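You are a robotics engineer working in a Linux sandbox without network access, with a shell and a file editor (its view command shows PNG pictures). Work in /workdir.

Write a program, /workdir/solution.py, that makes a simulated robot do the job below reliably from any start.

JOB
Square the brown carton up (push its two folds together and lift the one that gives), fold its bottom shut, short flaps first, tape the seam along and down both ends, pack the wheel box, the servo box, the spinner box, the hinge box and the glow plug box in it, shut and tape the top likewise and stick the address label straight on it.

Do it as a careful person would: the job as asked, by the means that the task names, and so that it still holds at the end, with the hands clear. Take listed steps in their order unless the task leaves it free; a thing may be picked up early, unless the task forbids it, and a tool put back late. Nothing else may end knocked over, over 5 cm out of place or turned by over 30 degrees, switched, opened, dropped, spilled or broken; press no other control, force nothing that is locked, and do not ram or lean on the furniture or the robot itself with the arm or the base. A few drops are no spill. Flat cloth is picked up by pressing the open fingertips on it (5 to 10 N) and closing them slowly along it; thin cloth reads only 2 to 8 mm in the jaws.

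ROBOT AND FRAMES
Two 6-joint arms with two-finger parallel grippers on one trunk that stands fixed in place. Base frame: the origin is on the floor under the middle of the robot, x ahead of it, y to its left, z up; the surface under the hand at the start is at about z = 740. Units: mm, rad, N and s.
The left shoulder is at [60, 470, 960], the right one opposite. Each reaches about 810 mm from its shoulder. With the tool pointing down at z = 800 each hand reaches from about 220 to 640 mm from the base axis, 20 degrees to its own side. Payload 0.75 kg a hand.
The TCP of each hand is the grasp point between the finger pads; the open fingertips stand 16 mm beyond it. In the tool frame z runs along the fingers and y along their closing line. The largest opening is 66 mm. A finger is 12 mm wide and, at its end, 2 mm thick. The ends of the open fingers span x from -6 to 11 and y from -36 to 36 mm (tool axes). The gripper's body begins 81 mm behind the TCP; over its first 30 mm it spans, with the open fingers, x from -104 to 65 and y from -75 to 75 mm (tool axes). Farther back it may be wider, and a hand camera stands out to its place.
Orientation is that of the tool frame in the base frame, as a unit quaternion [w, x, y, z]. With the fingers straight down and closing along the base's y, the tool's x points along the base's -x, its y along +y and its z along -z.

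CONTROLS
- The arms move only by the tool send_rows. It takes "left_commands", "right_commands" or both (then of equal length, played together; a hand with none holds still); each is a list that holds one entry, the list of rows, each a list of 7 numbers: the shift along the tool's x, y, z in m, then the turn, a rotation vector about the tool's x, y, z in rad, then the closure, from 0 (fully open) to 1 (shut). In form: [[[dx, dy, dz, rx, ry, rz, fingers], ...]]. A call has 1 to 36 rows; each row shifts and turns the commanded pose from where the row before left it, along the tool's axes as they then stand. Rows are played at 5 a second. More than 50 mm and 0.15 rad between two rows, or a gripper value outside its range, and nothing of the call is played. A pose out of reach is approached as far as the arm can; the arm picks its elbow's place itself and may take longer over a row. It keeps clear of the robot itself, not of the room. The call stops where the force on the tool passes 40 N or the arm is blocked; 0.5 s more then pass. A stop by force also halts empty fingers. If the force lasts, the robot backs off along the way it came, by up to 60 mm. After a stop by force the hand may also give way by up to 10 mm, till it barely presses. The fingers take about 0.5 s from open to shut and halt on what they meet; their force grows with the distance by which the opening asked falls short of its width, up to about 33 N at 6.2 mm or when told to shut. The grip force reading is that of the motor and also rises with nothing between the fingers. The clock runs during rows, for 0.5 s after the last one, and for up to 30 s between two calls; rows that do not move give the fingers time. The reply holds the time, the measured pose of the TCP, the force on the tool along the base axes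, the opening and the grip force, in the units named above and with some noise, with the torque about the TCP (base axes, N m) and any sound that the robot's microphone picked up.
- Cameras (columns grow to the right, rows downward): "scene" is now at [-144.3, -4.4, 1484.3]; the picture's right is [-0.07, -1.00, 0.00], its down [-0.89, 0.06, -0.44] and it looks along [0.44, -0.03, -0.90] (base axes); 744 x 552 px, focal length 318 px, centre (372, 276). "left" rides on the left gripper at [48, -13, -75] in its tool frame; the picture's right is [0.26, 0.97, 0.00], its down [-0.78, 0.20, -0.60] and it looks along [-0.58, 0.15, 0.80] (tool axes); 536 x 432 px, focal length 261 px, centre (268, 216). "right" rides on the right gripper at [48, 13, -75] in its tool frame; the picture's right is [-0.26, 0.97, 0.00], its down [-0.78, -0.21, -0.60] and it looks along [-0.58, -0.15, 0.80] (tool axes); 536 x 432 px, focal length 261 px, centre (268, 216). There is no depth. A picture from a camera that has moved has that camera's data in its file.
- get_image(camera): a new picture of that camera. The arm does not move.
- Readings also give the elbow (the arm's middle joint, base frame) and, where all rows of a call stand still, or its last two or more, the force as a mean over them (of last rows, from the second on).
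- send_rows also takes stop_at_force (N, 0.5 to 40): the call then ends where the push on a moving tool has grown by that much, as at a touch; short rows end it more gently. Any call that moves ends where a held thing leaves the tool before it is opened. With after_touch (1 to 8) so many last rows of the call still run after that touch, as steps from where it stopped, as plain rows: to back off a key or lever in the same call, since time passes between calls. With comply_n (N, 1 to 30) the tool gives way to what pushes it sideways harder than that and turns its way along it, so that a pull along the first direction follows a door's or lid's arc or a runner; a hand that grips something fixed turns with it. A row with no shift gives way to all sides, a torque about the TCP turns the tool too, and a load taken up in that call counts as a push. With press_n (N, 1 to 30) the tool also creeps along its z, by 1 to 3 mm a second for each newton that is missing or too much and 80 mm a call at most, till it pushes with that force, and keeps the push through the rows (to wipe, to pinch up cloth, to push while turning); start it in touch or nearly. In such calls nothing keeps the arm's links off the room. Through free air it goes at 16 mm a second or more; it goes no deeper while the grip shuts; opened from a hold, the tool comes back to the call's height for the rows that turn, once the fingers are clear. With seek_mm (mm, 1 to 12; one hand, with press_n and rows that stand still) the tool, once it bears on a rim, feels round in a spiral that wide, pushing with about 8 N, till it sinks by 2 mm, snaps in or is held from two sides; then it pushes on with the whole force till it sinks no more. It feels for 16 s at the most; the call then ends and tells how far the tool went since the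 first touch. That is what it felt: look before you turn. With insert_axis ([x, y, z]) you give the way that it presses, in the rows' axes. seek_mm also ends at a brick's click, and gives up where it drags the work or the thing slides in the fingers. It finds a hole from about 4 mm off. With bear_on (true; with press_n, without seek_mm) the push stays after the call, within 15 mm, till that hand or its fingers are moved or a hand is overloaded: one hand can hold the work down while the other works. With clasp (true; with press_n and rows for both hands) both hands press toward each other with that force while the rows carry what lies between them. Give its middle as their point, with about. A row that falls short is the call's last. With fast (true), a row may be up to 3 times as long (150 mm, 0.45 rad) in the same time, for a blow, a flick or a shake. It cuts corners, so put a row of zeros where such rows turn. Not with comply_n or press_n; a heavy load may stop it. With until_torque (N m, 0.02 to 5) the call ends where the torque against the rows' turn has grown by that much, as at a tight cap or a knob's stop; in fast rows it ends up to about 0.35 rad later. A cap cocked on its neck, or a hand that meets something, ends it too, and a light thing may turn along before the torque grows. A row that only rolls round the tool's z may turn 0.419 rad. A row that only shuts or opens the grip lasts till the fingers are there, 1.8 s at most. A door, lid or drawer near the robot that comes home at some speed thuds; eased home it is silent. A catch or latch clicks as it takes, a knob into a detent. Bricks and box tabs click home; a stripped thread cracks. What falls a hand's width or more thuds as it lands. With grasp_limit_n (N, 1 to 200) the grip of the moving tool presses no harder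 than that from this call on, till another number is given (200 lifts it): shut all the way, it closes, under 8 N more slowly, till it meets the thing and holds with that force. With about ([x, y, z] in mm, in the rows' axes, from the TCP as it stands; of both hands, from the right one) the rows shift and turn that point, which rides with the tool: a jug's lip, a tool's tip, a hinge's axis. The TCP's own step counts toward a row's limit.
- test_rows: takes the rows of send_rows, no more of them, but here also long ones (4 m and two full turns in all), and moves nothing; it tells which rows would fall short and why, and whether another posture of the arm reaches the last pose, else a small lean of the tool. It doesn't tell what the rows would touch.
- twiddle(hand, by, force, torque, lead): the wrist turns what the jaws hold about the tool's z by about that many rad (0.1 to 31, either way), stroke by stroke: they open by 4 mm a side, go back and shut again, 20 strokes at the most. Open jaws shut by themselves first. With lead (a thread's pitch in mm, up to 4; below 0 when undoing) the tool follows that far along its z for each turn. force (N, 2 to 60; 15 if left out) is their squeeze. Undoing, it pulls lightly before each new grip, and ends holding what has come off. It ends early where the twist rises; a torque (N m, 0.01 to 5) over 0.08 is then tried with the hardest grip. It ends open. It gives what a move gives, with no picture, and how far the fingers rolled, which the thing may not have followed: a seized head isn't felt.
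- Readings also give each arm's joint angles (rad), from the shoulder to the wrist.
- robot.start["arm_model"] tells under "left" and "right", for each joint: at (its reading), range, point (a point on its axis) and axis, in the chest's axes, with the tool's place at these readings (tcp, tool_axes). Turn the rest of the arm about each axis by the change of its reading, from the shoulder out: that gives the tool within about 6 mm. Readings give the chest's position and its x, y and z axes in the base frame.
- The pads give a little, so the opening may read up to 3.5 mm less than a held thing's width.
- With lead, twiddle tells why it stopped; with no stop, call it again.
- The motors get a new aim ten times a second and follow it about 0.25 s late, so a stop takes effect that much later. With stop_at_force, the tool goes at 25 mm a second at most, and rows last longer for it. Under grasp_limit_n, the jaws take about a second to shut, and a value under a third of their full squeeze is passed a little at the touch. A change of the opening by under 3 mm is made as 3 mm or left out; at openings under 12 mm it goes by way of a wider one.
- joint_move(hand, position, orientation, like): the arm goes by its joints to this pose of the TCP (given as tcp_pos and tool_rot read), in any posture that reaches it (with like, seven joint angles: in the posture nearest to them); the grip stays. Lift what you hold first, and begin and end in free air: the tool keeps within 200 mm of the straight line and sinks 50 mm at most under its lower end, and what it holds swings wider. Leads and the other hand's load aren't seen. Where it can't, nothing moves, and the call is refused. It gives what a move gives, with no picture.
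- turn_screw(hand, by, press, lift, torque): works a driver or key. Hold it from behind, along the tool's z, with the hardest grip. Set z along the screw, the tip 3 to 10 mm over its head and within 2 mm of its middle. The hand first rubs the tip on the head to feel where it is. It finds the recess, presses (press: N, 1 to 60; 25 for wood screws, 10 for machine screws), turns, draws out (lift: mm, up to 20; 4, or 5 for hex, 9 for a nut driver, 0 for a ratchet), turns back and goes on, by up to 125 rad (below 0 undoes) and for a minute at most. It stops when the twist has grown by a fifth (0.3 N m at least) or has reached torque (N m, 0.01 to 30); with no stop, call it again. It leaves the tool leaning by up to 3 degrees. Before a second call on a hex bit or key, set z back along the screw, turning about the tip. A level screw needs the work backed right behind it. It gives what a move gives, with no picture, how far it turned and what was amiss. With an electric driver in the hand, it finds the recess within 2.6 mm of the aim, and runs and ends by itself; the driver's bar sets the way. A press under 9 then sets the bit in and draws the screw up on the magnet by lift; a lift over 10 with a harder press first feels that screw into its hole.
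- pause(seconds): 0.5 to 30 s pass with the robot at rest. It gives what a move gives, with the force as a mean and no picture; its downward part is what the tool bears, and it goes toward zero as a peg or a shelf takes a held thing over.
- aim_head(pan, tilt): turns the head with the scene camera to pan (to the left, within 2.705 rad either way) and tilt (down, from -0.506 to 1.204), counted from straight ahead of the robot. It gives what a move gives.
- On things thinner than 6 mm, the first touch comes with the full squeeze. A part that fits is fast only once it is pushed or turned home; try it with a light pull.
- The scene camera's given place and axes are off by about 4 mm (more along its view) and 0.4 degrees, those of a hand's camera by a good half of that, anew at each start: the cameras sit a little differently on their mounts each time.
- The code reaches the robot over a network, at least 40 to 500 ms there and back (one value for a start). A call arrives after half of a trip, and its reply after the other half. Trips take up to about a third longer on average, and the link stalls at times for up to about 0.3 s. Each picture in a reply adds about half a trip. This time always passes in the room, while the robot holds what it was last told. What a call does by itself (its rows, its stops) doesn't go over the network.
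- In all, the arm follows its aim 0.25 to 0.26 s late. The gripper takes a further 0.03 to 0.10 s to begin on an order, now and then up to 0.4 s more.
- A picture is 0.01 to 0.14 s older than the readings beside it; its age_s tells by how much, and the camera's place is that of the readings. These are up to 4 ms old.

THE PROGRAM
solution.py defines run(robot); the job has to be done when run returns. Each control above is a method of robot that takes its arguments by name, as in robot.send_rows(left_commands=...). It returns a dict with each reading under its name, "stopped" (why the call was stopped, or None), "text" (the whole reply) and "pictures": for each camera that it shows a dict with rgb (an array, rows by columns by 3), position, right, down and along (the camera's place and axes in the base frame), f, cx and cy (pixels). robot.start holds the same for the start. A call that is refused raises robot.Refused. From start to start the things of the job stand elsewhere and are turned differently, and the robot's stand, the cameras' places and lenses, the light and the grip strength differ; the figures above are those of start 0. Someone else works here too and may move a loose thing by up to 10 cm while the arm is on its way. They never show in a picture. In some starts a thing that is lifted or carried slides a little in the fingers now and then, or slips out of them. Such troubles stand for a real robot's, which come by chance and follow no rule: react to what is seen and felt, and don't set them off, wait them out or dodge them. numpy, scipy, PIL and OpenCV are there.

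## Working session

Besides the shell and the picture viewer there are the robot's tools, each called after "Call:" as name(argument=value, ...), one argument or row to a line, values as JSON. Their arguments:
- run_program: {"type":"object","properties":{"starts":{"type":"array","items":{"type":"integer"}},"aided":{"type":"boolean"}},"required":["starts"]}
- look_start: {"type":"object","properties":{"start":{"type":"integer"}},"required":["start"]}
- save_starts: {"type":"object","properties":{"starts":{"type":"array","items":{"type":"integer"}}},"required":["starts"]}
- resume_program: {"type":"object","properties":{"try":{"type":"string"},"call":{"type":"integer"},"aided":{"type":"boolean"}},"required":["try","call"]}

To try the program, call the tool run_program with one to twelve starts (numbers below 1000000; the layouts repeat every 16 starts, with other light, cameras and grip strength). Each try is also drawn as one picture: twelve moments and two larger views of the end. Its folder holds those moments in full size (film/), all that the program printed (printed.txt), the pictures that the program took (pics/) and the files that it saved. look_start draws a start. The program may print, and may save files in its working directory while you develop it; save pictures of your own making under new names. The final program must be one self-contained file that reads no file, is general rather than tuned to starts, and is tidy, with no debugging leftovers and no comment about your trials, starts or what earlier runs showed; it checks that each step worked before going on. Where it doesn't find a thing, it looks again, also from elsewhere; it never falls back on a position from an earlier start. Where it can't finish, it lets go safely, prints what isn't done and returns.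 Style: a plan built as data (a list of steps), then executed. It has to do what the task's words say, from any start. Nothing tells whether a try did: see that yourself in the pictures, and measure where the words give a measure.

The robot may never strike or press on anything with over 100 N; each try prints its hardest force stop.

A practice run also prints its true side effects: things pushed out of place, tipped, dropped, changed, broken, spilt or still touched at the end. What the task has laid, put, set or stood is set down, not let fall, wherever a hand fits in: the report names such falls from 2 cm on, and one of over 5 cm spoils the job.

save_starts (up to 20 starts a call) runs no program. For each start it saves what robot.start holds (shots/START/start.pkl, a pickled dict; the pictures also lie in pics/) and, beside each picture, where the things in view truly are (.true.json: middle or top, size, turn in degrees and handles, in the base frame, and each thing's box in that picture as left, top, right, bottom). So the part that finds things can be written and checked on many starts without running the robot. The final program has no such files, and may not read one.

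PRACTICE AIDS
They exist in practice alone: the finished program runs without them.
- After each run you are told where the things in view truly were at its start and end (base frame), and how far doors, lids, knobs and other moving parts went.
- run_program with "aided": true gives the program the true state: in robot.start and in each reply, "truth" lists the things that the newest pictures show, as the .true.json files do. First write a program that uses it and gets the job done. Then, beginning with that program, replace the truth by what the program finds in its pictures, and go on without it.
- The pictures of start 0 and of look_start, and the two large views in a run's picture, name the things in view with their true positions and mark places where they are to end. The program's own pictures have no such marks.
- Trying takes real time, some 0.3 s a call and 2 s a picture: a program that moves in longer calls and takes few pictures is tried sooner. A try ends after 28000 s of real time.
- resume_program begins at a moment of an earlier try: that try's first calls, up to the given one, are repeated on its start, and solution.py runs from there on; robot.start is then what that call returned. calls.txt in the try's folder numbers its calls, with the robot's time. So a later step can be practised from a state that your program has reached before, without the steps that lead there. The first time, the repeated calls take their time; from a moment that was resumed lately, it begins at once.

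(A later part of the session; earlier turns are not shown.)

```bash
cd /workdir && cat src/70_boxes.py src/80_label.py src/90_plan.py
```

```text
# ---------------------------------------------------------------- the boxes

# Where each box goes: along the seam, and on which side of it. The tall ones stay clear of the short flaps' sweep.
SLOTS = {'wheel box': (64, 1), 'servo box': (3, 1), 'spinner box': (8, -1), 'hinge box': (-62, 1),
         'glow plug box': (-62, -1)}


def across(lie, quarter):
    return lie[1 - quarter % 2]


def greatest_roll(lie, quarter):
    """How far the hand may lean along its closing line, with the higher finger still well down beside the box."""
    return min(rad(14), (lie[2] - 14) / (across(lie, quarter) + 10))


def box_grasp(lie, quarter=0, pitch=17, skew=0, side=0):
    """The tool's pose in a box's frame: turned by some quarters, pitched about the closing line, askew, and rolled
    to one side."""
    roll = side * greatest_roll(lie, quarter)
    height = max(lie[2] - 20, 2.5 + 8.5 * np.sin(rad(pitch)) + (across(lie, quarter) / 2 + 10) * abs(roll))
    ahead = 10 if lie[0] > 80 else (lie[2] - height) / 2 * np.tan(rad(pitch - 17))
    axes = rot_z(rad(skew)) @ rot_x(roll) @ tool_axes((-np.sin(rad(pitch)), 0, -np.cos(rad(pitch))), x=X)
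    return pose(axes=rot_z(quarter * PI / 2)) @ tool_at(vec(-ahead, 0, height), axes, TIP)


@motion('left', 60, quarter=(0, 2))
def grasp_of_a_box(cell, _, name, **grasp):
    """From where the hand looks at a box, where it grasps it, and the box lifted over its neighbours."""
    frame, lie = cell.boxes[name]
    if across(lie, grasp['quarter']) + 0.45 * abs(grasp.get('skew', 0)) > 59:
        return []
    at = frame @ box_grasp(lie, **grasp)
    return [shifted(at, -85 * at[:3, 2]), shifted(at, -40 * at[:3, 2]), at, shifted(at, 50 * Z)]


@motion('left', 60, quarter=(0, 2, 1, 3), pitch=(17, 30, 40, 48), skew=(0, 16, -16, 28, -28), side=(0, 1, -1))
def carrying_aside(cell, arm, name, spot, quarter, pitch, skew, side):
    lie = cell.boxes[name][1]
    run = grasp_of_a_box.make(cell, arm, name, quarter=quarter, pitch=pitch, skew=skew, side=side)
    down = spot @ shifted(box_grasp(lie, quarter, pitch), abs(side) * 2 * Z)
    return run and run + [shifted(down, 50 * Z), down, shifted(down, -70 * down[:3, 2])]


def over_the_slot(carton, name):
    along, side = SLOTS[name]
    return carton.base @ pose((0.3 * along, 15, 222), tool_axes(-Z, x=-side * Y))


@motion('left', 50, ('carton', 'bench'))
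def lowering_into_the_carton(cell, _, name, lie):
    """Near the carton's ends the box goes down aslant, so that the hand passes the short flaps."""
    along, side = SLOTS[name]
    base, lean = cell.carton.base, np.sign(along) * rad(15) * (abs(along) > 30)
    slot = base @ pose((along, side * (21 if lie[0] > 80 else 35), 7 if lean else 5), rot_z(-side * PI / 2))
    slot = turned(slot, -lean * base[:3, 1], apply(base, (along - np.sign(along) * lie[1] / 2, 0, 7)))
    down = slot @ box_grasp(lie)
    up = Z - np.tan(lean) * base[:3, 0]
    return [over_the_slot(cell.carton, name), shifted(down, 85 * up), shifted(down, 40 * up), down]


def at_box(cell, action, name):
    """A motion as it applies to one box."""
    return action._replace(width=cell.boxes[name][1][1] + 16, touched=(name,))


def can_be_taken(cell, name, frame, options=grasp_of_a_box.options):
    """Whether a box that lies there can be taken beside the open carton, with reach to spare: as packing needs it,
    or by other grasps."""
    packing = Carton('upright', cell.packing_place, flaps=rad([-50, 0, -50, 0]))
    supposed = cell.supposing(boxes={**cell.boxes, name: (frame, cell.boxes[name][1])},
                              carton=cell.carton if cell.carton.stance == 'upright' else packing)
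    cost, ways = supposed.weigh(at_box(cell, grasp_of_a_box, name)._replace(options=options), name=name)
    return cost < 13 and bool(cell.left.ways([shifted(p, 16 * cell.left.outward(p)) for p in ways[cell.left].run]))


def pick_box(cell, action, name):
    """Grasps a box in the best way of a motion that begins with its grasp. Returns that way."""
    arm = cell.left

    def box_stays():
        before, lie = cell.boxes[name]
        found = cell.box_in(cell.look(arm), name, (before, (130, 130)))
        if found and np.array_equal(found[1], lie):
            cell.boxes[name] = found
        else:
            cell.see_box(name)
        frame, now = cell.boxes[name]
        turn = wrap(plan_of(frame)[2] - plan_of(before)[2], PI)
        cell.boxes[name] = on_bench(*frame[:2, 3], plan_of(before)[2] + turn), now
        return norm(frame[:2, 3] - before[:2, 3]) < 14 and abs(turn) < 0.2 and np.array_equal(now, lie)

    way = cell.approach(at_box(cell, action, name), box_stays, name=name)[arm]
    width = across(cell.boxes[name][1], way.option['quarter'])
    cell.move({arm: way.run[1]}, widths={arm: width + 20 + abs(way.option.get('skew', 0)) / 4})
    cell.settle(arm)
    cell.move({arm: way.run[2]}, speed=60, dwell=1)
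    cell.pinch(name, {arm: width - 2}, 5)
    frame, lie = cell.boxes[name]
    arm.hold(name, inverse(frame) @ way.run[2], [(0, 0, lie[2] / 2, norm(lie[:2]) / 2)],
             [shifted(way.run[3], 70 * Z - 20 * arm.outward(frame)), way.run[3], way.run[2], way.run[0]])
    return way


def set_down(cell):
    """Opens the left hand's fingers a little. Returns whether its box was still between them."""
    arm = cell.left
    held = arm.width > arm.girth - 6
    cell.grip({arm: arm.girth + 9})
    arm.hold(None)
    return held


def room_needed(cell, carton):
    """Balls (centres, radii) that cover where the carton will stand, and where the left hand goes to square it up."""
    taping, packing = on_bench(*cell.taping_place), on_bench(*cell.packing_place)
    centres = np.vstack([apply(taping, [(0, 0, 20)]), apply(packing, grid((-55, 0, 55), (-20, 20), 20))])
    radii = vec(160, *[105] * 6)
    if carton.stance == 'lying':
        track = cell.supposing(boxes={}, carton=carton).choose(push_on_the_folds)[cell.left].track
        hand, sizes = cell.left.balls(track, 0)
        edge = apply(carton.base, grid(np.linspace(-110, 110, 9), [(LENGTH + WIDTH) / 2 - 15], 10))
        centres, radii = np.vstack([centres, edge, *hand]), np.r_[radii, [28] * 9, np.tile(sizes + 8, len(hand))]
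    return centres, radii


def keeps_out(lie, frame, room):
    return (box_distance(*block(lie * (-0.5, -0.5, 0), lie * (0.5, 0.5, 1), frame), room[0]) > room[1]).all()


def may_stay(cell, name, room):
    frame, lie = cell.boxes[name]
    return keeps_out(lie, frame, room) and can_be_taken(cell, name, frame, carrying_aside.options)


def free_spots(cell, name, room, count=5):
    """The nearest frames to which a box can be moved; if none is left from which it can be packed, then others."""
    (frame, lie), shoulder = cell.boxes[name], cell.left.shoulder
    places = apply(cell.mat, grid(np.arange(FRONT_EDGE + 45, 160, 22), np.arange(LEFT_EDGE - 45, 200, -22), 10))
    reach = norm((places - shoulder)[:, :2], axis=1)
    gaps = np.min([box_distance(*box, places) for box in cell.obstacles('bench', name).values()], axis=0)
    usable = (reach > 230) & (reach < 600) & (gaps > lie[1] / 2 + 30) & (gaps > lie[0] / 2 + 12)
    effort = norm(places - frame[:3, 3], axis=1) + 3 * np.maximum(0, lie[0] / 2 + 40 - gaps) + 5 * np.maximum(0, reach - 530)
    turn = plan_of(frame)[2] - yaw_of(frame[:3, 3] - shoulder)
    free = [on_bench(*place[:2], turn + yaw_of(place - shoulder)) for place in places[usable][effort[usable].argsort()]]
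    free, spots = [spot for spot in free if keeps_out(lie, shifted(spot, -12 * Y), room)], []
    for action in (grasp_of_a_box, carrying_aside):
        for spot in free:
            if (len(spots) < count and all(gap(spot, other)[0] > 40 for other in spots)
                    and can_be_taken(cell, name, shifted(spot, -12 * Y), action.options)):
                spots.append(spot)
        if spots:
            break
    return spots


def move_aside(cell, name, room):
    arm = cell.left
    way = pick_box(cell, carrying_aside._replace(shared=choices(spot=free_spots(cell, name, room))), name)
    cell.move({arm: way.run[3]}, speed=100)
    cell.make_sure_of(arm)
    cell.move({arm: way.run[4:6]}, speed=[150, 60], dwell=1)
    if arm.at[2, 3] > arm.goal[2, 3] + 9:
        raise Mishap(f'something lies where the {name} was to go')
    held = set_down(cell)
    cell.move({arm: way.run[6]})
    if not held:
        raise Trouble(f'the {name} has slipped out of the fingers')
    cell.boxes[name] = way.option['spot'], cell.boxes[name][1]


def make_room(cell):
    """Moves aside the boxes that are in the way of the carton or would be out of reach behind it, and the flat carton
    if a hand has no room beside it."""
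    nudge = needed_nudge(cell)
    room = room_needed(cell, nudged(cell.carton, **nudge) if nudge else cell.carton)
    for name in sorted(cell.boxes, key=lambda name: cell.boxes[name][0][1, 3]):
        if not may_stay(cell, name, room):
            move_aside(cell, name, room)
    if nudge:
        nudge_carton(cell, nudge)


def has_room(cell):
    cell.park()
    view = cell.look()
    for name in cell.boxes:
        cell.see_box(name, view)
    if needed_nudge(cell):
        return False
    centres, radii = room_needed(cell, cell.carton)
    return all(may_stay(cell, name, (centres, radii - 8)) for name in cell.boxes)


def pack(cell, name):
    arm = cell.left
    cell.park(cell.right)
    if not arm.held:
        if not can_be_taken(cell, name, cell.boxes[name][0]):
            move_aside(cell, name, room_needed(cell, cell.carton))
        pick_box(cell, grasp_of_a_box, name)
        cell.move({arm: arm.way_back[1::-1]})
        cell.make_sure_of(arm)
    cell.see_carton()
    way = cell.approach(lowering_into_the_carton, name=name, lie=cell.boxes[name][1])[arm]
    cell.make_sure_of(arm)
    cell.move({arm: way.run[1:]}, speed=[150, 120, 50], dwell=1)
    if set_down(cell):
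        del cell.boxes[name]
    cell.move({arm: way.run[2::-1]})


def is_packed(cell, name):
    """Whether the fingers have set the box down in the carton, or the hand's camera sees it there.
    If not, it is found again on the bench."""
    arm = cell.left
    if name in cell.boxes and not arm.held:
        looking = cell.visit({arm: [over_the_slot(cell.carton, name)]}, {arm: FULL_OPENING})
        if looking and lies_inside(cell.look(arm), name, cell.carton):
            del cell.boxes[name]
        else:
            cell.see_box(name)
    return name not in cell.boxes
# ---------------------------------------------------------------- the label

PINCHED_AT = vec(-40, 0, 0)  # in the label's frame
# The fingertips' way from there, ahead and up. The label droops, so the hand draws back as it lays it down.
PEELING = [(-42, 12), (0, 3), (-12, 6), (-25, 30), (-25, 110)]
LAYING = [(16, 80), (16, 52), (9, 40), (4, 25), (0, 8)]
LEAVING = [(0, 12), (-32, 13), (-70, 40), (-70, 90)]
DABS = (47, 28, 9, -9, -28, -47)


def label_place(carton, side):
    """Where the label goes: on one long flap, along the seam."""
    return carton.frame @ pose((0, 34 * side, LONG_HINGE + CARD))


def label_route(frame, grasp, keys):
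    return [frame @ shifted(grasp, (ahead, 0, up)) for ahead, up in keys]


def label_grasp(facing, tilt, swerve, **_):
    return tool_at(PINCHED_AT, rot_y(rad(tilt)) @ tool_axes(heading(rad(swerve)), y=facing * Z), TIP)


@motion('right', 24, ('label', 'carton'), side=(1, -1), facing=(1, -1), tilt=(20, 28, 36), swerve=(0, -15, 15, 30))
def work_with_the_label(cell, _, **option):
    """The hand pinches the label's free end, peels it off its feeder, lays it on the carton and draws away."""
    peeling = label_route(cell.label, label_grasp(**option), PEELING)
    laying = label_route(label_place(cell.carton, option['side']), label_grasp(**option), LAYING + LEAVING)
    return peeling + [blend(peeling[-1], laying[0], k / 4) for k in (1, 2, 3)] + laying


def take_label(cell):
    arm = cell.right

    def label_stays():
        before, seen = cell.label, find_label(cell.look(), (cell.label, (110, 110)))
        cell.label = before if seen is None else seen
        return gap(before, cell.label)[0] < 12

    cell.park()
    cell.see_carton()
    cell.see_label()
    way = cell.approach(work_with_the_label, label_stays)[arm]
    cell.settle(arm)
    cell.move({arm: way.run[1]}, speed=60, dwell=1)
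    cell.grip({arm: 0})
    cell.move({arm: way.run[2:9]}, speed=[30, 50, 100] + [150] * 4)
    arm.hold('label', label_grasp(**way.option), np.c_[grid((-30, 0, 30), (-20, 20), -20), [20] * 6], way.run[4::-1])


def drooping(x, y, yaw, *bends):
    """The white part of a label that hangs from the fingers as three stiff strips, having slid in them a little."""
    frame, strips = pose(PINCHED_AT, rot_y(bends[0])) @ pose((x, y, 0), rot_z(yaw)) @ pose(-17 * X), []
    for length, bend in zip((38, 38, 23.5), (0, *bends[1:])):
        frame = frame @ pose(axes=rot_y(bend))
        strips.append(apply(frame, cuboid((0, -38, 0), (length, 38, 0))))
        frame = frame @ pose(38 * X)
    return np.array(strips)


def holds_label(cell):
    """Whether the head sees the label in the fingers; notes how it sits there."""
    arm = cell.right
    if not arm.held:
        return False
    view, frame, tilt = cell.look(), arm.at @ inverse(arm.grasp), np.arccos(abs(arm.grasp[2, 1]))
    (x, y, yaw, *_), support = fit([(view, whitish(view))], lambda values: apply(frame, drooping(*values)),
                                   (0, 0, 0, tilt, 0.25, 0.1), (5, 8, 0.15, 0.02, 0.1, 0.1), (12, 8, 4, 3))
    log('   held', x, y, deg(yaw), support)
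    if support < 0.4:
        arm.hold(None)
        return False
    arm.grasp = turned(shifted(arm.grasp, (-x, -y, 0)), -yaw * Z, PINCHED_AT)
    return True


@motion('right', 0, side=(1, -1))
def laying_of_the_label(cell, arm, side):
    return label_route(label_place(cell.carton, side), arm.grasp, LAYING + LEAVING)


@motion('left', 44, ('carton', 'other arm'), tilt=(42, 34, 50), facing=(1, -1))
def pressing_on(cell, _, side, tilt, facing):
    """Dabs all along the label; rubbing would drag the carton."""
    axes = tool_axes(-Z - np.tan(rad(tilt)) * X, y=facing * Y)
    keys = [(95, 80), (60, 35)] + [(x, z) for x in DABS for z in (14, -11, -11, -11, 14)] + [(-40, 70)]
    return [label_place(cell.carton, side) @ tool_at(vec(x, 0, z), axes, TIP - 8.5 * facing * X) for x, z in keys]


def stick_label(cell):
    """The right hand lays the label down and lets go once the left one presses on it."""
    left, right = cell.arms
    if not right.held:
        raise Trouble('no hand holds the label')
    laying = cell.approach(laying_of_the_label)[right]
    pressing = cell.choose(pressing_on, side=laying.option['side'])
    cell.swing(pressing, {left: pressing_on.width})
    cell.settle(right)
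    cell.move({right: laying.run[1:len(LAYING)]}, speed=40)
    cell.move(legs(pressing, 1, 15), speed=70)
    cell.move({right: laying.run[len(LAYING):]}, speed=[20, 30, 100, 100], widths={right: 8})
    right.hold(None)
    cell.label_on_top = label_place(cell.carton, laying.option['side'])
    cell.move(legs(pressing, 15), speed=70)


def label_is_on(cell):
    """Whether the label lies flat, straight and wholly on the carton's top."""
    if cell.label_on_top is None:
        return False
    cell.park()
    top, view = cell.see_carton().frame @ pose((LONG_HINGE + CARD) * Z), cell.look()
    (x, y, yaw), support = fit([(view, whitish(view))], lambda p: apply(top @ pose((*p[:2], 0), rot_z(p[2])), LABEL_WHITE),
                               plan_of(inverse(top) @ cell.label_on_top), (15, 15, 0.1), (12, 8, 4, 3))
    log('   on', x, y, deg(yaw), support)
    return support > 0.7 and abs(yaw) < rad(6) and abs(x) < LENGTH / 2 - LABEL_HALF[0] and abs(y) < 44
# ---------------------------------------------------------------- the plan

Step = namedtuple('Step', 'name act check details needed', defaults=[(), True])
TRIES = 3


def closing(end, deepest, hold):
    return [Step(f'fold the short {end} flaps', fold_short_flaps, short_flaps_are_in, (deepest, hold)),
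            Step(f'fold the long {end} flaps', fold_long_flaps, long_flaps_are_in),
            Step(f'take the tape gun for the {end}', take_gun, holds_gun),
            Step(f'tape the {end}', tape_seam, is_taped),
            Step(f'put the tape gun back after the {end}', return_gun, gun_is_back, needed=False),
            Step(f"make sure of the {end} tape's hidden end", mend_tape, hidden_end_is_taped)]


PLAN = [Step('survey the bench', survey, lambda cell: cell.head_errors.any()),
        Step('find the things', find_things, lambda cell: cell.doubtful is not None),
        Step('make room for the carton', make_room, has_room),
        Step('square the carton up', square_up, is_squared),
        Step('stand it bottom up', stand_up, is_stood_up),
        *closing('bottom', 172, 6),
        Step('turn the carton over', turn_over, is_upright),
        Step('spread its long flaps', spread_long_flaps, long_flaps_are_out),
        *(Step(f'pack the {name}', pack, is_packed, (name,)) for name in SLOTS),
        Step('bring the carton back for taping', bring_to_taping, is_at_taping),
        *closing('top', 155, 20),
        Step('take the label', take_label, holds_label),
        Step('stick it on', stick_label, label_is_on),
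        Step('take the hands clear', Cell.park, Cell.hands_are_clear)]


def carry_out(cell, step):
    """Does a step and checks it, a few times if need be. Returns what was amiss in the end, or None."""
    for cell.attempt in range(TRIES):
        amiss = 'it has not worked'
        try:
            try:
                step.act(cell, *step.details)
            except Trouble as trouble:
                amiss = str(trouble)
                if isinstance(trouble, Mishap):
                    cell.retrace()
                elif isinstance(trouble, Slip):
                    cell.withdraw()
            if step.check(cell, *step.details):
                return None
        except Trouble as trouble:
            amiss = str(trouble)
    return amiss


def let_go(cell):
    """Puts back what the hands hold and takes them clear, as far as that can be done."""
    for arm in cell.arms:
        try:
            if arm.held:
                cell.put_back(arm)
            cell.park(arm)
        except Trouble as trouble:
            print(f'The {arm.side} hand could not be taken clear: {trouble}.')


def run(robot):
    cell = Cell(robot)
    for number, step in enumerate(PLAN):
        amiss = carry_out(cell, step)
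        if amiss:
            let_go(cell)
            print(f'Could not {step.name}: {amiss}.')
        if amiss and (step.needed or any(arm.held for arm in cell.arms)):
            print('Not done:', '; '.join(step.name for step in PLAN[number:]))
            return
```

```bash
cd /workdir && cat dev/harness.py dev/x4.py tools/build.py tools/over; sleep 100; cat /tmp/dryall.txt
```

```text
# ================= development harness =================
import pickle, builtins, base64, traceback, zlib, time, sys, types
np.set_printoptions(precision=1, suppress=True, linewidth=200)
def log(*a):
    with open('out.txt','a') as f: builtins.print(*a,file=f)
def register():
    m=sys.modules.setdefault('sol',types.ModuleType('sol'))
    for k,v in list(globals().items()):
        if isinstance(v,type) and v.__module__ in('<run_path>','__main__','sol'): v.__module__='sol'; setattr(m,k,v)
class Spy:
    def __init__(s,robot): s.r=robot; s.start=robot.start; s.Refused=robot.Refused; s.n=0; s.truth={}; s.k=0; s.t=0; s.step=''; s.last=robot.start
    def __getattr__(s,name):
        f=getattr(s.r,name)
        def g(**kw):
            r=f(**kw)
            if name!='test_rows': s.n+=1
            if 't' in r: s.t=r['t']; s.last=r
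            if name=='get_image': s.truth={t['name']:t for t in r.get('truth',[])}; s.pic=r['pictures'][kw['camera']]
            extra=[l for l in r['text'].split('\n') if not l.startswith(('t:','left_','right_','left joints','right joints','chest','head','stops so','taken'))]
            if extra and name!='test_rows': log('     TEXT',s.n,[e[:200] for e in extra])
            return r
        return g
VERB=[1]
_play=Body.play
def _p(self,tracks,widths=None):
    goals={a:a.true(t[-1]) for a,t in tracks.items()}
    try: _play(self,tracks,widths)
    finally:
      if VERB[0]: log(f'    m {self.robot.n:3d} {self.robot.t:4.0f}s',*[f"{a.side[0]}{g[:3,3].round().astype(int)} e{a.at[:3,3]-g[:3,3]} {deg(gap(a.at,g)[1]):.1f} F{vec(*self.robot.last[a.side+'_ft_force']).round().astype(int)} w{a.width} g{self.robot.last[a.side+'_grasp_force']:.0f}" for a,g in goals.items()])
Body.play=_p
_choose=Body.choose
def _c(self,action,**details):
    ways=_choose(self,action,**details); width,obstacles,make=action.width,self.obstacles(*action.touched),action.make
    for a,w in ways.items():
        g=self.gaps(a,w.track,width,obstacles,ways[self.other(a)].track if len(ways)>1 else [self.other(a).aim])
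        log('   way',make.__name__,a.side[0],{k:(plan_of(v).round() if np.ndim(v)==2 else v) for k,v in w.option.items()},'cost %.1f'%w.cost,'slack %.2f q5 %.2f q3 %.2f'%(a.slack(w.track),np.abs(w.track[:,4]).min(),w.track[:,2].min()),{k:round(v) for k,v in g.items() if v<12 and k!='bench'})
    return ways
Body.choose=_c
def truth_line(T):
    s=' '.join(''.join(w[0] for w in n.split()[2:])+'='+str(int(t['now'])) for n,t in sorted(T.items()) if 'now' in t and 'brown' in n)
    for n in('brown carton','brown carton inside'):
        if n in T: s+=f" {n[-3:]}{T[n].get('centre') or T[n].get('top')} {T[n]['yaw']} {T[n].get('tilt')}"
    return s
_look=Cell.look
def _l(self,arm=None):
    v=_look(self,arm); r=self.robot; r.k+=1; p=r.pic; cam=arm.side if arm else 'scene'
    if hasattr(r,'r') and r.step!='survey the bench' or not arm:
        f=f'v{r.k:03d}{cam[0]}'; cv2.imwrite(f+'.png',p['rgb'][:,:,::-1],[cv2.IMWRITE_PNG_COMPRESSION,1])
        pickle.dump(dict(pose=v.pose,f=p['f'],cx=p['cx'],cy=p['cy'],balls=v.balls,screens=v.screens,grey=self.greys.get(cam),truth=r.truth,step=r.step,call=r.n,mat=self.mat,at=[a.at for a in self.arms],grasp=[a.grasp for a in self.arms],
            carton=self.carton and (self.carton.stance,self.carton.plan,self.carton.corner,self.carton.flaps)),open(f+'.pkl','wb'))
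        log('    look',f,r.n,truth_line(r.truth) if not arm else '')
    return v
Cell.look=_l
_see=Cell.see_carton
def _s(self,*o):
    c=_see(self,*o); log('   carton',c.stance,c.plan[:2].round(),'az %.0f corner %.0f'%(deg(c.plan[2]),deg(c.corner)),deg(c.flaps).round(),'sup %.2f'%c.support); return c
Cell.see_carton=_s
_init=Trouble.__init__
def _t(self,*a): log('  TROUBLE',*a); _init(self,*a)
Trouble.__init__=_t
def save(cell,name,number=0):
    r=cell.robot; cell.robot=None; register()
    d=cell.doubtful; cell.doubtful=None if d is None else d.astype('u1')
    pickle.dump((r.n,number,r.k,cell),open(f'state_{name}.pkl','wb')); cell.robot=r; cell.doubtful=d
def begin(robot):
    if not STATE: return Cell(robot),0
    register(); S=robot.start; states=[pickle.loads(zlib.decompress(base64.b64decode(e[1]))) for e in STATE]
    def off(i):
        if 'right_tcp_pos' in S: return sum(norm(a.read_pose[:3,3]-S[a.side+'_tcp_pos']) for a in states[i][3].arms)
        return sum(abs(STATE[i][0].get(c,0)-p['f']) for c,p in (S.get('pictures') or {}).items())
    robot.n,number,robot.k,cell=states[min(range(len(states)),key=off)]; cell.robot=robot
    if cell.doubtful is not None: cell.doubtful=np.float32(cell.doubtful)
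    for k,v in dict(trail=[],attempt=0,label_on_top=None,gun_place=cell.gun).items(): cell.__dict__.setdefault(k,v)
    for a in cell.arms:
        if not hasattr(a,'grasp'): a.hold(None)
        a.__dict__.setdefault('force',np.zeros(3))
    return cell,number
def steps(cell,first,last=99):
    for number,step in list(enumerate(PLAN))[first:last]:
        r=cell.robot; r.step=step.name; log(f'== {number} {step.name} (call {r.n}, {r.t:.0f}s, cpu {time.process_time():.0f})')
        def check(*a,step=step):
            ok=step.check(*a)
            if not ok: log('  CHECK FAILED',step.name)
            return ok
        amiss=carry_out(cell,step._replace(check=check))
        if amiss: log('GAVE UP',step.name,amiss); let_go(cell)
        if amiss and step.needed: return False
        save(cell,f'{number+1:02d}',number+1)
    log('END',cell.robot.n,'%.0fs'%cell.robot.t); return True
def experiment(cell,number): steps(cell,number,LAST)
def run(robot):
    try: experiment(*begin(Spy(robot)))
    except Exception: log(traceback.format_exc())
_cal=calibrate
def calibrate(*a):
    r=_cal(*a); log('   agreeing',r[2],'head',r[1]['scene'][:3],deg(r[1]['scene'][3:])); return r
def peek(cell,arm,eye,target):
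    eye,target=apply(cell.carton.frame,eye),apply(cell.carton.frame,target); az=yaw_of(target-eye)
    try:
        if cell.visit({arm:[cell.camera_at(arm,eye,target,az+r) for r in(0,PI,.5,-.5,2.5,-2.5,1.5,-1.5)]},{arm:66}): cell.look(arm)
        else: log('no peek',eye)
        cell.park(arm)
    except Trouble: pass
def experiment(cell,number):
    if not steps(cell,number,LAST) or LAST<99: return
    peek(cell,cell.left,(290,-20,110),(110,0,10)); peek(cell,cell.right,(-260,70,130),(-110,0,10))
# build.py [last=N] [exp=dev/x.py] [runs/X/state_NN.pkl] -> solution.py = src + harness (+ experiment, + embedded state)
# build.py final -> solution.py = src/*.py
import os,json,sys,glob,base64,zlib,ast,pickletools
s='\n\n'.join(open(f).read() for f in sorted(glob.glob('/workdir/src/*.py')))
A=sys.argv[1:]; opt=dict(a.split('=') for a in A if '=' in a); st=[a for a in A if a.endswith('.pkl')]
if 'final' not in A:
    s+=open('/workdir/dev/harness.py').read()+(open(opt['exp']).read() if 'exp' in opt else '')+'\nLAST=%s\n'%opt.get('last',99)
    blobs=[]
    for f in st:   # several states: the one whose camera matches robot.start is used
        raw=open(f,'rb').read(); d=os.path.dirname(f); n=next(a for o,a,p in pickletools.genops(raw) if o.name.startswith('BININT'))
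        key={c:json.load(open(g[0]))['f'] for c in('scene','left','right') for g in [glob.glob(f'/workdir/runs/*_{d.split("_")[-1]}/pics/000_{c}.json')] if g}
        blobs.append((key,base64.b64encode(zlib.compress(raw)).decode())); print(os.path.basename(d),'call',n)
    s+='STATE=%r\n'%blobs
ast.parse(s); open(opt.get('out','/workdir/solution.py'),'w').write(s)
#!/bin/bash
# over RUN : failure overview
for d in /workdir/runs/$(printf %03d $1)_start*; do echo "## $(basename $d)"; awk '/^==/{h=$2" "$3" "$4" "$5; next} /TROUBLE|CHECK FAILED|GAVE UP|Traceback|Error|^END|   gun |   held|   on |   tape/{print "  ["h"]" $0}' $d/out.txt | sed 's/array//g; s/  */ /g' | grep -v "${V:-XXXX}" | cut -c1-${W:-170}; done
```

```bash
cd /workdir && sleep 60; cat /tmp/dryall.txt; pgrep -f dry.py
```

```text
##### 0 mat (365, -185) gun [ 312. -686. 0.2]
 sim 699s cpu 18s
##### 1 mat (415, -85) gun [ 375. -579. 0.2]
25 way work_with_the_label r {side: 1, facing: 1, tilt: 28, swerve: -15} cost 9.6 slack 0.18 q5 0.41 q3 1.34 {}
 sim 648s cpu 16s
##### 2 mat (415, -85) gun [ 362. -543. 0.1]
25 way work_with_the_label r {side: 1, facing: 1, tilt: 28, swerve: -15} cost 9.5 slack 0.18 q5 0.44 q3 1.34 {}
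 sim 652s cpu 16s
##### 3 mat (465, -35) gun [ 412. -493. 0.1]
25 way work_with_the_label r {side: 1, facing: 1, tilt: 28, swerve: -15} cost 9.4 slack 0.18 q5 0.40 q3 1.34 {}
 sim 650s cpu 14s
##### 4 mat (465, -135) gun [ 471. -616. 0.1]
 sim 708s cpu 26s
##### 5 mat (415, -135) gun [ 351. -636. 0.1]
25 way work_with_the_label r {side: 1, facing: 1, tilt: 28, swerve: -15} cost 9.7 slack 0.18 q5 0.47 q3 1.34 {}
 sim 658s cpu 15s
##### 6 mat (465, -185) gun [ 447. -647. -0.2]
2 way carrying_aside l {quarter: 0, pitch: 48, skew: 28, side: 0, spot: ([340., 365., 2.])} cost 14.3 slack 0.08 q5 0.57 q3 0.90 {}
25 way work_with_the_label r {side: 1, facing: 1, tilt: 28, swerve: -15} cost 9.1 slack 0.18 q5 0.38 q3 1.34 {}
 sim 704s cpu 17s
##### 7 mat (415, -35) gun [ 362. -493. 0.1]
25 way work_with_the_label r {side: 1, facing: 1, tilt: 28, swerve: -15} cost 9.6 slack 0.18 q5 0.42 q3 1.34 {}
 sim 635s cpu 14s
##### 8 mat (415, -35) gun [ 413. -532. 0.1]
25 way work_with_the_label r {side: 1, facing: 1, tilt: 28, swerve: -15} cost 10.0 slack 0.18 q5 0.46 q3 1.34 {}
 sim 679s cpu 31s
##### 9 mat (415, -35) gun [ 384. -546. 0.2]
17 way grasp_of_a_box l {quarter: 2} cost 9.3 slack 0.42 q5 0.71 q3 1.37 {wall: -4}
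25 way work_with_the_label r {side: 1, facing: 1, tilt: 28, swerve: -15} cost 9.6 slack 0.18 q5 0.42 q3 1.34 {}
 sim 648s cpu 17s
##### 10 mat (515, -135) gun [ 473. -575. -0.]
2 way push_on_the_folds r {facing: 1, skew: -15, offset: -34} cost 10.5 slack 0.52 q5 0.73 q3 1.83 {label: -2}
3 way push_on_the_folds r {facing: 1, skew: -15, offset: -34} cost 10.5 slack 0.52 q5 0.73 q3 1.83 {label: -2}
4 way lift_by_the_flap r {tilt: 35, lag: 17, swerve: 10, facing: -1} cost 10.5 slack 0.57 q5 0.30 q3 0.75 {}
15 way grasp_of_a_box l {quarter: 0} cost 9.4 slack 0.31 q5 1.24 q3 0.97 {carton: -10}
25 way work_with_the_label r {side: 1, facing: 1, tilt: 28, swerve: -15} cost 12.7 slack 0.08 q5 0.39 q3 0.99 {}
 sim 686s cpu 15s
##### 11 mat (415, -85) gun [ 362. -543. 0.1]
25 way work_with_the_label r {side: 1, facing: 1, tilt: 28, swerve: -15} cost 9.5 slack 0.18 q5 0.44 q3 1.34 {}
 sim 661s cpu 15s
##### 12 mat (515, -85) gun [ 466. -527. 0.]
16 way carrying_aside l {quarter: 3, pitch: 48, skew: 0, side: 0, spot: ([566., 355., -2.])} cost 11.4 slack 0.22 q5 0.33 q3 1.19 {}
25 way work_with_the_label r {side: 1, facing: 1, tilt: 28, swerve: -15} cost 13.5 slack 0.08 q5 0.32 q3 0.99 {}
 sim 698s cpu 15s
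##### 13 mat (415, -85) gun [ 362. -543. 0.1]
25 way work_with_the_label r {side: 1, facing: 1, tilt: 28, swerve: -15} cost 9.5 slack 0.18 q5 0.44 q3 1.34 {}
 sim 646s cpu 13s
##### 14 mat (515, -35) gun [ 468. -486. 0.1]
25 way work_with_the_label r {side: 1, facing: 1, tilt: 28, swerve: -15} cost 13.6 slack 0.08 q5 0.32 q3 0.99 {}
 sim 660s cpu 14s
##### 15 mat (465, 15) gun [ 412. -443. 0.1]
25 way work_with_the_label r {side: 1, facing: 1, tilt: 28, swerve: -15} cost 9.6 slack 0.18 q5 0.37 q3 1.34 {}
 sim 647s cpu 14s
```

```bash
cd /workdir && python3 tools/build.py exp=dev/x4.py
```

```text
(no output)
```

Call:
run_program(
  starts=[96,97,98,99,100,101,102,103,104,106,108,110],
  aided=true,
)

```text
start 96: the program ran to its end; ended at 970 s after 381 calls; force stops 0; side effects: none; picture: runs/104_start96/film.png
truly, at the start (base frame, mm): brown carton middle [302.0, -146.0, 742.0], turned -88.0 degrees; wheel box middle [402.0, 163.0, 753.0], turned -169.0 degrees; brown carton inside top [258.0, -148.0, 818.0], turned -88.0 degrees; servo box middle [503.0, 120.0, 755.0], turned 91.0 degrees; spinner box middle [289.0, 248.0, 760.0], turned 21.0 degrees; hinge box middle [450.0, 313.0, 750.0], turned 109.0 degrees; glow plug box middle [306.0, 113.0, 751.0], turned -99.0 degrees; address label middle [481.0, -459.0, 815.0], turned -98.0 degrees; brown carton left wall middle [301.0, -111.0, 748.0], turned to 2.0 degrees (shut 90.0, open 0.0); brown carton back wall middle [307.0, -296.0, 751.0], turned to 178.0 degrees (shut 90.0, open 0.0); brown carton left top flap middle [386.0, -109.0, 748.0], turned to 0.0 degrees (shut 90.0, open 0.0); brown carton left bottom flap middle [216.0, -114.0, 748.0], turned to 0.0 degrees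 (shut 90.0, open 0.0); brown carton front top flap middle [391.0, -143.0, 742.0], turned to 0.0 degrees (shut 90.0, open 0.0); brown carton front bottom flap middle [213.0, -149.0, 742.0], turned to 0.0 degrees (shut 90.0, open 0.0); carton leaflet middle [577.0, -165.0, 885.0], turned -90.0 degrees; brown carton back top flap middle [396.0, -293.0, 751.0], turned to 0.0 degrees (shut 90.0, open 0.0)
truly, at the end (base frame, mm): glow plug box middle [415.0, -107.0, 758.0], turned 50.0 degrees; address label middle [330.0, -121.0, 845.0], turned 51.0 degrees; brown carton left wall middle [261.0, -25.0, 792.0], turned to 88.6 degrees (shut 90.0, open 0.0); brown carton left top flap middle [291.0, -48.0, 838.0], turned to 91.0 degrees (shut 90.0, open 0.0); brown carton front top flap middle [371.0, -63.0, 843.0], turned to 90.3 degrees (shut 90.0, open 0.0); brown carton back top flap middle [326.0, -126.0, 843.0], turned to 90.3 degrees (shut 90.0, open 0.0); brown carton back wall middle [302.0, -155.0, 792.0], turned to 91.4 degrees (shut 90.0, open 0.0); brown carton right top flap middle [405.0, -141.0, 837.0], turned to 93.1 degrees (shut 90.0, open 0.0); brown carton right wall middle [436.0, -164.0, 792.0], turned to 88.6 degrees (shut 90.0, open 0.0); label feeder middle [507.0, -462.0, 777.0], turned -98.0 degrees; blue tape gun middle [407.0, -654.0, 769.0], turned 13.0 degrees; carton leaflet middle [580.0, -165.0, 885.0], turned -89.0 degrees
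truly, parts that move: brown carton left wall turns from 90 (shut) to 0 (open) degrees: 2 at the start, 2 to 135 on the way, 88.6 at the end; brown carton back wall turns from 90 (shut) to 0 (open) degrees: 178 at the start, 45 to 178 on the way, 91.4 at the end; brown carton left top flap turns from 90 (shut) to 0 (open) degrees: 0 at the start, -0.4 to 149.1 on the way, 91 at the end; brown carton left bottom flap turns from 90 (shut) to 0 (open) degrees: 0 at the start, 0 to 154.4 on the way, 89.9 at the end; brown carton front top flap turns from 90 (shut) to 0 (open) degrees: 0 at the start, -44.3 to 90.4 on the way, 90.3 at the end; brown carton front bottom flap turns from 90 (shut) to 0 (open) degrees: 0 at the start, -1.2 to 90.5 on the way, 90.1 at the end; brown carton back top flap turns from 90 (shut) to 0 (open) degrees: 0 at the start, -44.1 to 90.5 on the way, 90.3 at the end; brown carton back bottom flap turns from 90 (shut) to 0 (open) degrees: 0 at the start, -5.6 to 90.4 on the way, 90.1 at the end

start 97: the program ran to its end; ended at 776 s after 344 calls; force stops 0; side effects: none; picture: runs/104_start97/film.png
truly, at the start (base frame, mm): brown carton middle [390.0, -51.0, 742.0], turned -84.0 degrees; wheel box middle [320.0, 283.0, 753.0], turned -15.0 degrees; brown carton inside top [345.0, -56.0, 818.0], turned -84.0 degrees; servo box middle [311.0, 160.0, 755.0], turned -8.0 degrees; spinner box middle [396.0, 377.0, 760.0], turned -131.0 degrees; hinge box middle [571.0, 258.0, 750.0], turned -97.0 degrees; glow plug box middle [588.0, 356.0, 751.0], turned 1.0 degrees; address label middle [580.0, -358.0, 815.0], turned -95.0 degrees; brown carton front bottom flap middle [301.0, -60.0, 742.0], turned to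 0.0 degrees (shut 90.0, open 0.0); brown carton left bottom flap middle [301.0, -25.0, 748.0], turned to 0.0 degrees (shut 90.0, open 0.0); brown carton back bottom flap middle [318.0, -209.0, 751.0], turned to 0.0 degrees (shut 90.0, open 0.0); brown carton left wall middle [386.0, -16.0, 748.0], turned to 2.0 degrees (shut 90.0, open 0.0); brown carton back wall middle [406.0, -200.0, 751.0], turned to 178.0 degrees (shut 90.0, open 0.0); brown carton left top flap middle [470.0, -6.0, 748.0], turned to 0.0 degrees (shut 90.0, open 0.0); brown carton front top flap middle [478.0, -41.0, 742.0], turned to 0.0 degrees (shut 90.0, open 0.0); brown carton back top flap middle [494.0, -190.0, 751.0], turned to 0.0 degrees (shut 90.0, open 0.0)
truly, at the end (base frame, mm): brown carton middle [431.0, -38.0, 792.0], turned -38.0 degrees; address label middle [367.0, -126.0, 845.0], turned 53.0 degrees; blue tape gun middle [470.0, -553.0, 769.0], turned 9.0 degrees; brown carton back top flap middle [364.0, -132.0, 843.0], turned to 90.2 degrees (shut 90.0, open 0.0); brown carton right top flap middle [443.0, -146.0, 837.0], turned to 93.2 degrees (shut 90.0, open 0.0); brown carton back wall middle [341.0, -162.0, 792.0], turned to 91.9 degrees (shut 90.0, open 0.0); brown carton right wall middle [474.0, -168.0, 792.0], turned to 88.1 degrees (shut 90.0, open 0.0); label feeder middle [606.0, -360.0, 777.0], turned -95.0 degrees; brown carton front top flap middle [408.0, -68.0, 843.0], turned to 90.3 degrees (shut 90.0, open 0.0); brown carton left top flap middle [329.0, -53.0, 839.0], turned to 90.5 degrees (shut 90.0, open 0.0)
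truly, parts that move: brown carton front bottom flap turns from 90 (shut) to 0 (open) degrees: 0 at the start, -1.4 to 90.4 on the way, 90.1 at the end; brown carton left bottom flap turns from 90 (shut) to 0 (open) degrees: 0 at the start, 0 to 154.3 on the way, 89.9 at the end; brown carton back bottom flap turns from 90 (shut) to 0 (open) degrees: 0 at the start, -4.5 to 90.4 on the way, 90.1 at the end; brown carton left wall turns from 90 (shut) to 0 (open) degrees: 2 at the start, 2 to 135 on the way, 88.1 at the end; brown carton back wall turns from 90 (shut) to 0 (open) degrees: 178 at the start, 45 to 178 on the way, 91.9 at the end; brown carton left top flap turns from 90 (shut) to 0 (open) degrees: 0 at the start, -0.6 to 149.2 on the way, 90.5 at the end; brown carton front top flap turns from 90 (shut) to 0 (open) degrees: 0 at the start, -43.9 to 90.4 on the way, 90.3 at the end; brown carton back top flap turns from 90 (shut) to 0 (open) degrees: 0 at the start, -44.3 to 90.4 on the way, 90.2 at the end

start 98: the program ran to its end; ended at 773 s after 343 calls; force stops 0; side effects: none; picture: runs/104_start98/film.png
truly, at the start (base frame, mm): brown carton middle [420.0, -10.0, 742.0], turned -90.0 degrees; wheel box middle [407.0, 209.0, 753.0], turned 68.0 degrees; brown carton inside top [375.0, -10.0, 818.0], turned -90.0 degrees; servo box middle [318.0, 365.0, 755.0], turned -176.0 degrees; spinner box middle [278.0, 212.0, 760.0], turned 89.0 degrees; hinge box middle [498.0, 342.0, 750.0], turned -34.0 degrees; glow plug box middle [283.0, 283.0, 751.0], turned 179.0 degrees; address label middle [555.0, -375.0, 815.0], turned -90.0 degrees; brown carton back bottom flap middle [331.0, -160.0, 751.0], turned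 to 0.0 degrees (shut 90.0, open 0.0); brown carton front bottom flap middle [331.0, -10.0, 742.0], turned to 0.0 degrees (shut 90.0, open 0.0); brown carton back wall middle [420.0, -160.0, 751.0], turned to 178.0 degrees (shut 90.0, open 0.0); brown carton left bottom flap middle [335.0, 25.0, 748.0], turned to 0.0 degrees (shut 90.0, open 0.0); brown carton left wall middle [420.0, 25.0, 748.0], turned to 2.0 degrees (shut 90.0, open 0.0); brown carton back top flap middle [509.0, -160.0, 751.0], turned to 0.0 degrees (shut 90.0, open 0.0); brown carton front top flap middle [509.0, -10.0, 742.0], turned to 0.0 degrees (shut 90.0, open 0.0); carton leaflet middle [627.0, -65.0, 885.0], turned -90.0 degrees
truly, at the end (base frame, mm): brown carton middle [427.0, -38.0, 792.0], turned -37.0 degrees; address label middle [362.0, -128.0, 845.0], turned 54.0 degrees; blue tape gun middle [459.0, -526.0, 769.0], turned 4.0 degrees; brown carton back top flap middle [363.0, -134.0, 843.0], turned to 90.3 degrees (shut 90.0, open 0.0); brown carton right top flap middle [441.0, -147.0, 836.0], turned to 94.2 degrees (shut 90.0, open 0.0); brown carton back wall middle [340.0, -165.0, 792.0], turned to 92.5 degrees (shut 90.0, open 0.0); label feeder middle [581.0, -375.0, 777.0], turned -90.0 degrees; brown carton right wall middle [473.0, -169.0, 792.0], turned to 87.5 degrees (shut 90.0, open 0.0); brown carton front top flap middle [404.0, -69.0, 843.0], turned to 90.3 degrees (shut 90.0, open 0.0); brown carton left top flap middle [326.0, -56.0, 839.0], turned to 90.6 degrees (shut 90.0, open 0.0)
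truly, parts that move: brown carton back bottom flap turns from 90 (shut) to 0 (open) degrees: 0 at the start, -6 to 90.4 on the way, 90.1 at the end; brown carton front bottom flap turns from 90 (shut) to 0 (open) degrees: 0 at the start, 0 to 90.4 on the way, 90.1 at the end; brown carton back wall turns from 90 (shut) to 0 (open) degrees: 178 at the start, 47.4 to 178 on the way, 92.5 at the end; brown carton left bottom flap turns from 90 (shut) to 0 (open) degrees: 0 at the start, 0 to 155.3 on the way, 89.9 at the end; brown carton left wall turns from 90 (shut) to 0 (open) degrees: 2 at the start, 2 to 132.6 on the way, 87.5 at the end; brown carton back top flap turns from 90 (shut) to 0 (open) degrees: 0 at the start, -44.3 to 90.4 on the way, 90.3 at the end; brown carton front top flap turns from 90 (shut) to 0 (open) degrees: 0 at the start, -44.8 to 90.4 on the way, 90.3 at the end; brown carton left top flap turns from 90 (shut) to 0 (open) degrees: 0 at the start, -0.7 to 149.3 on the way, 90.6 at the end

start 99: the program ran to its end; ended at 721 s after 330 calls; force stops 0; side effects: none; picture: runs/104_start99/film.png
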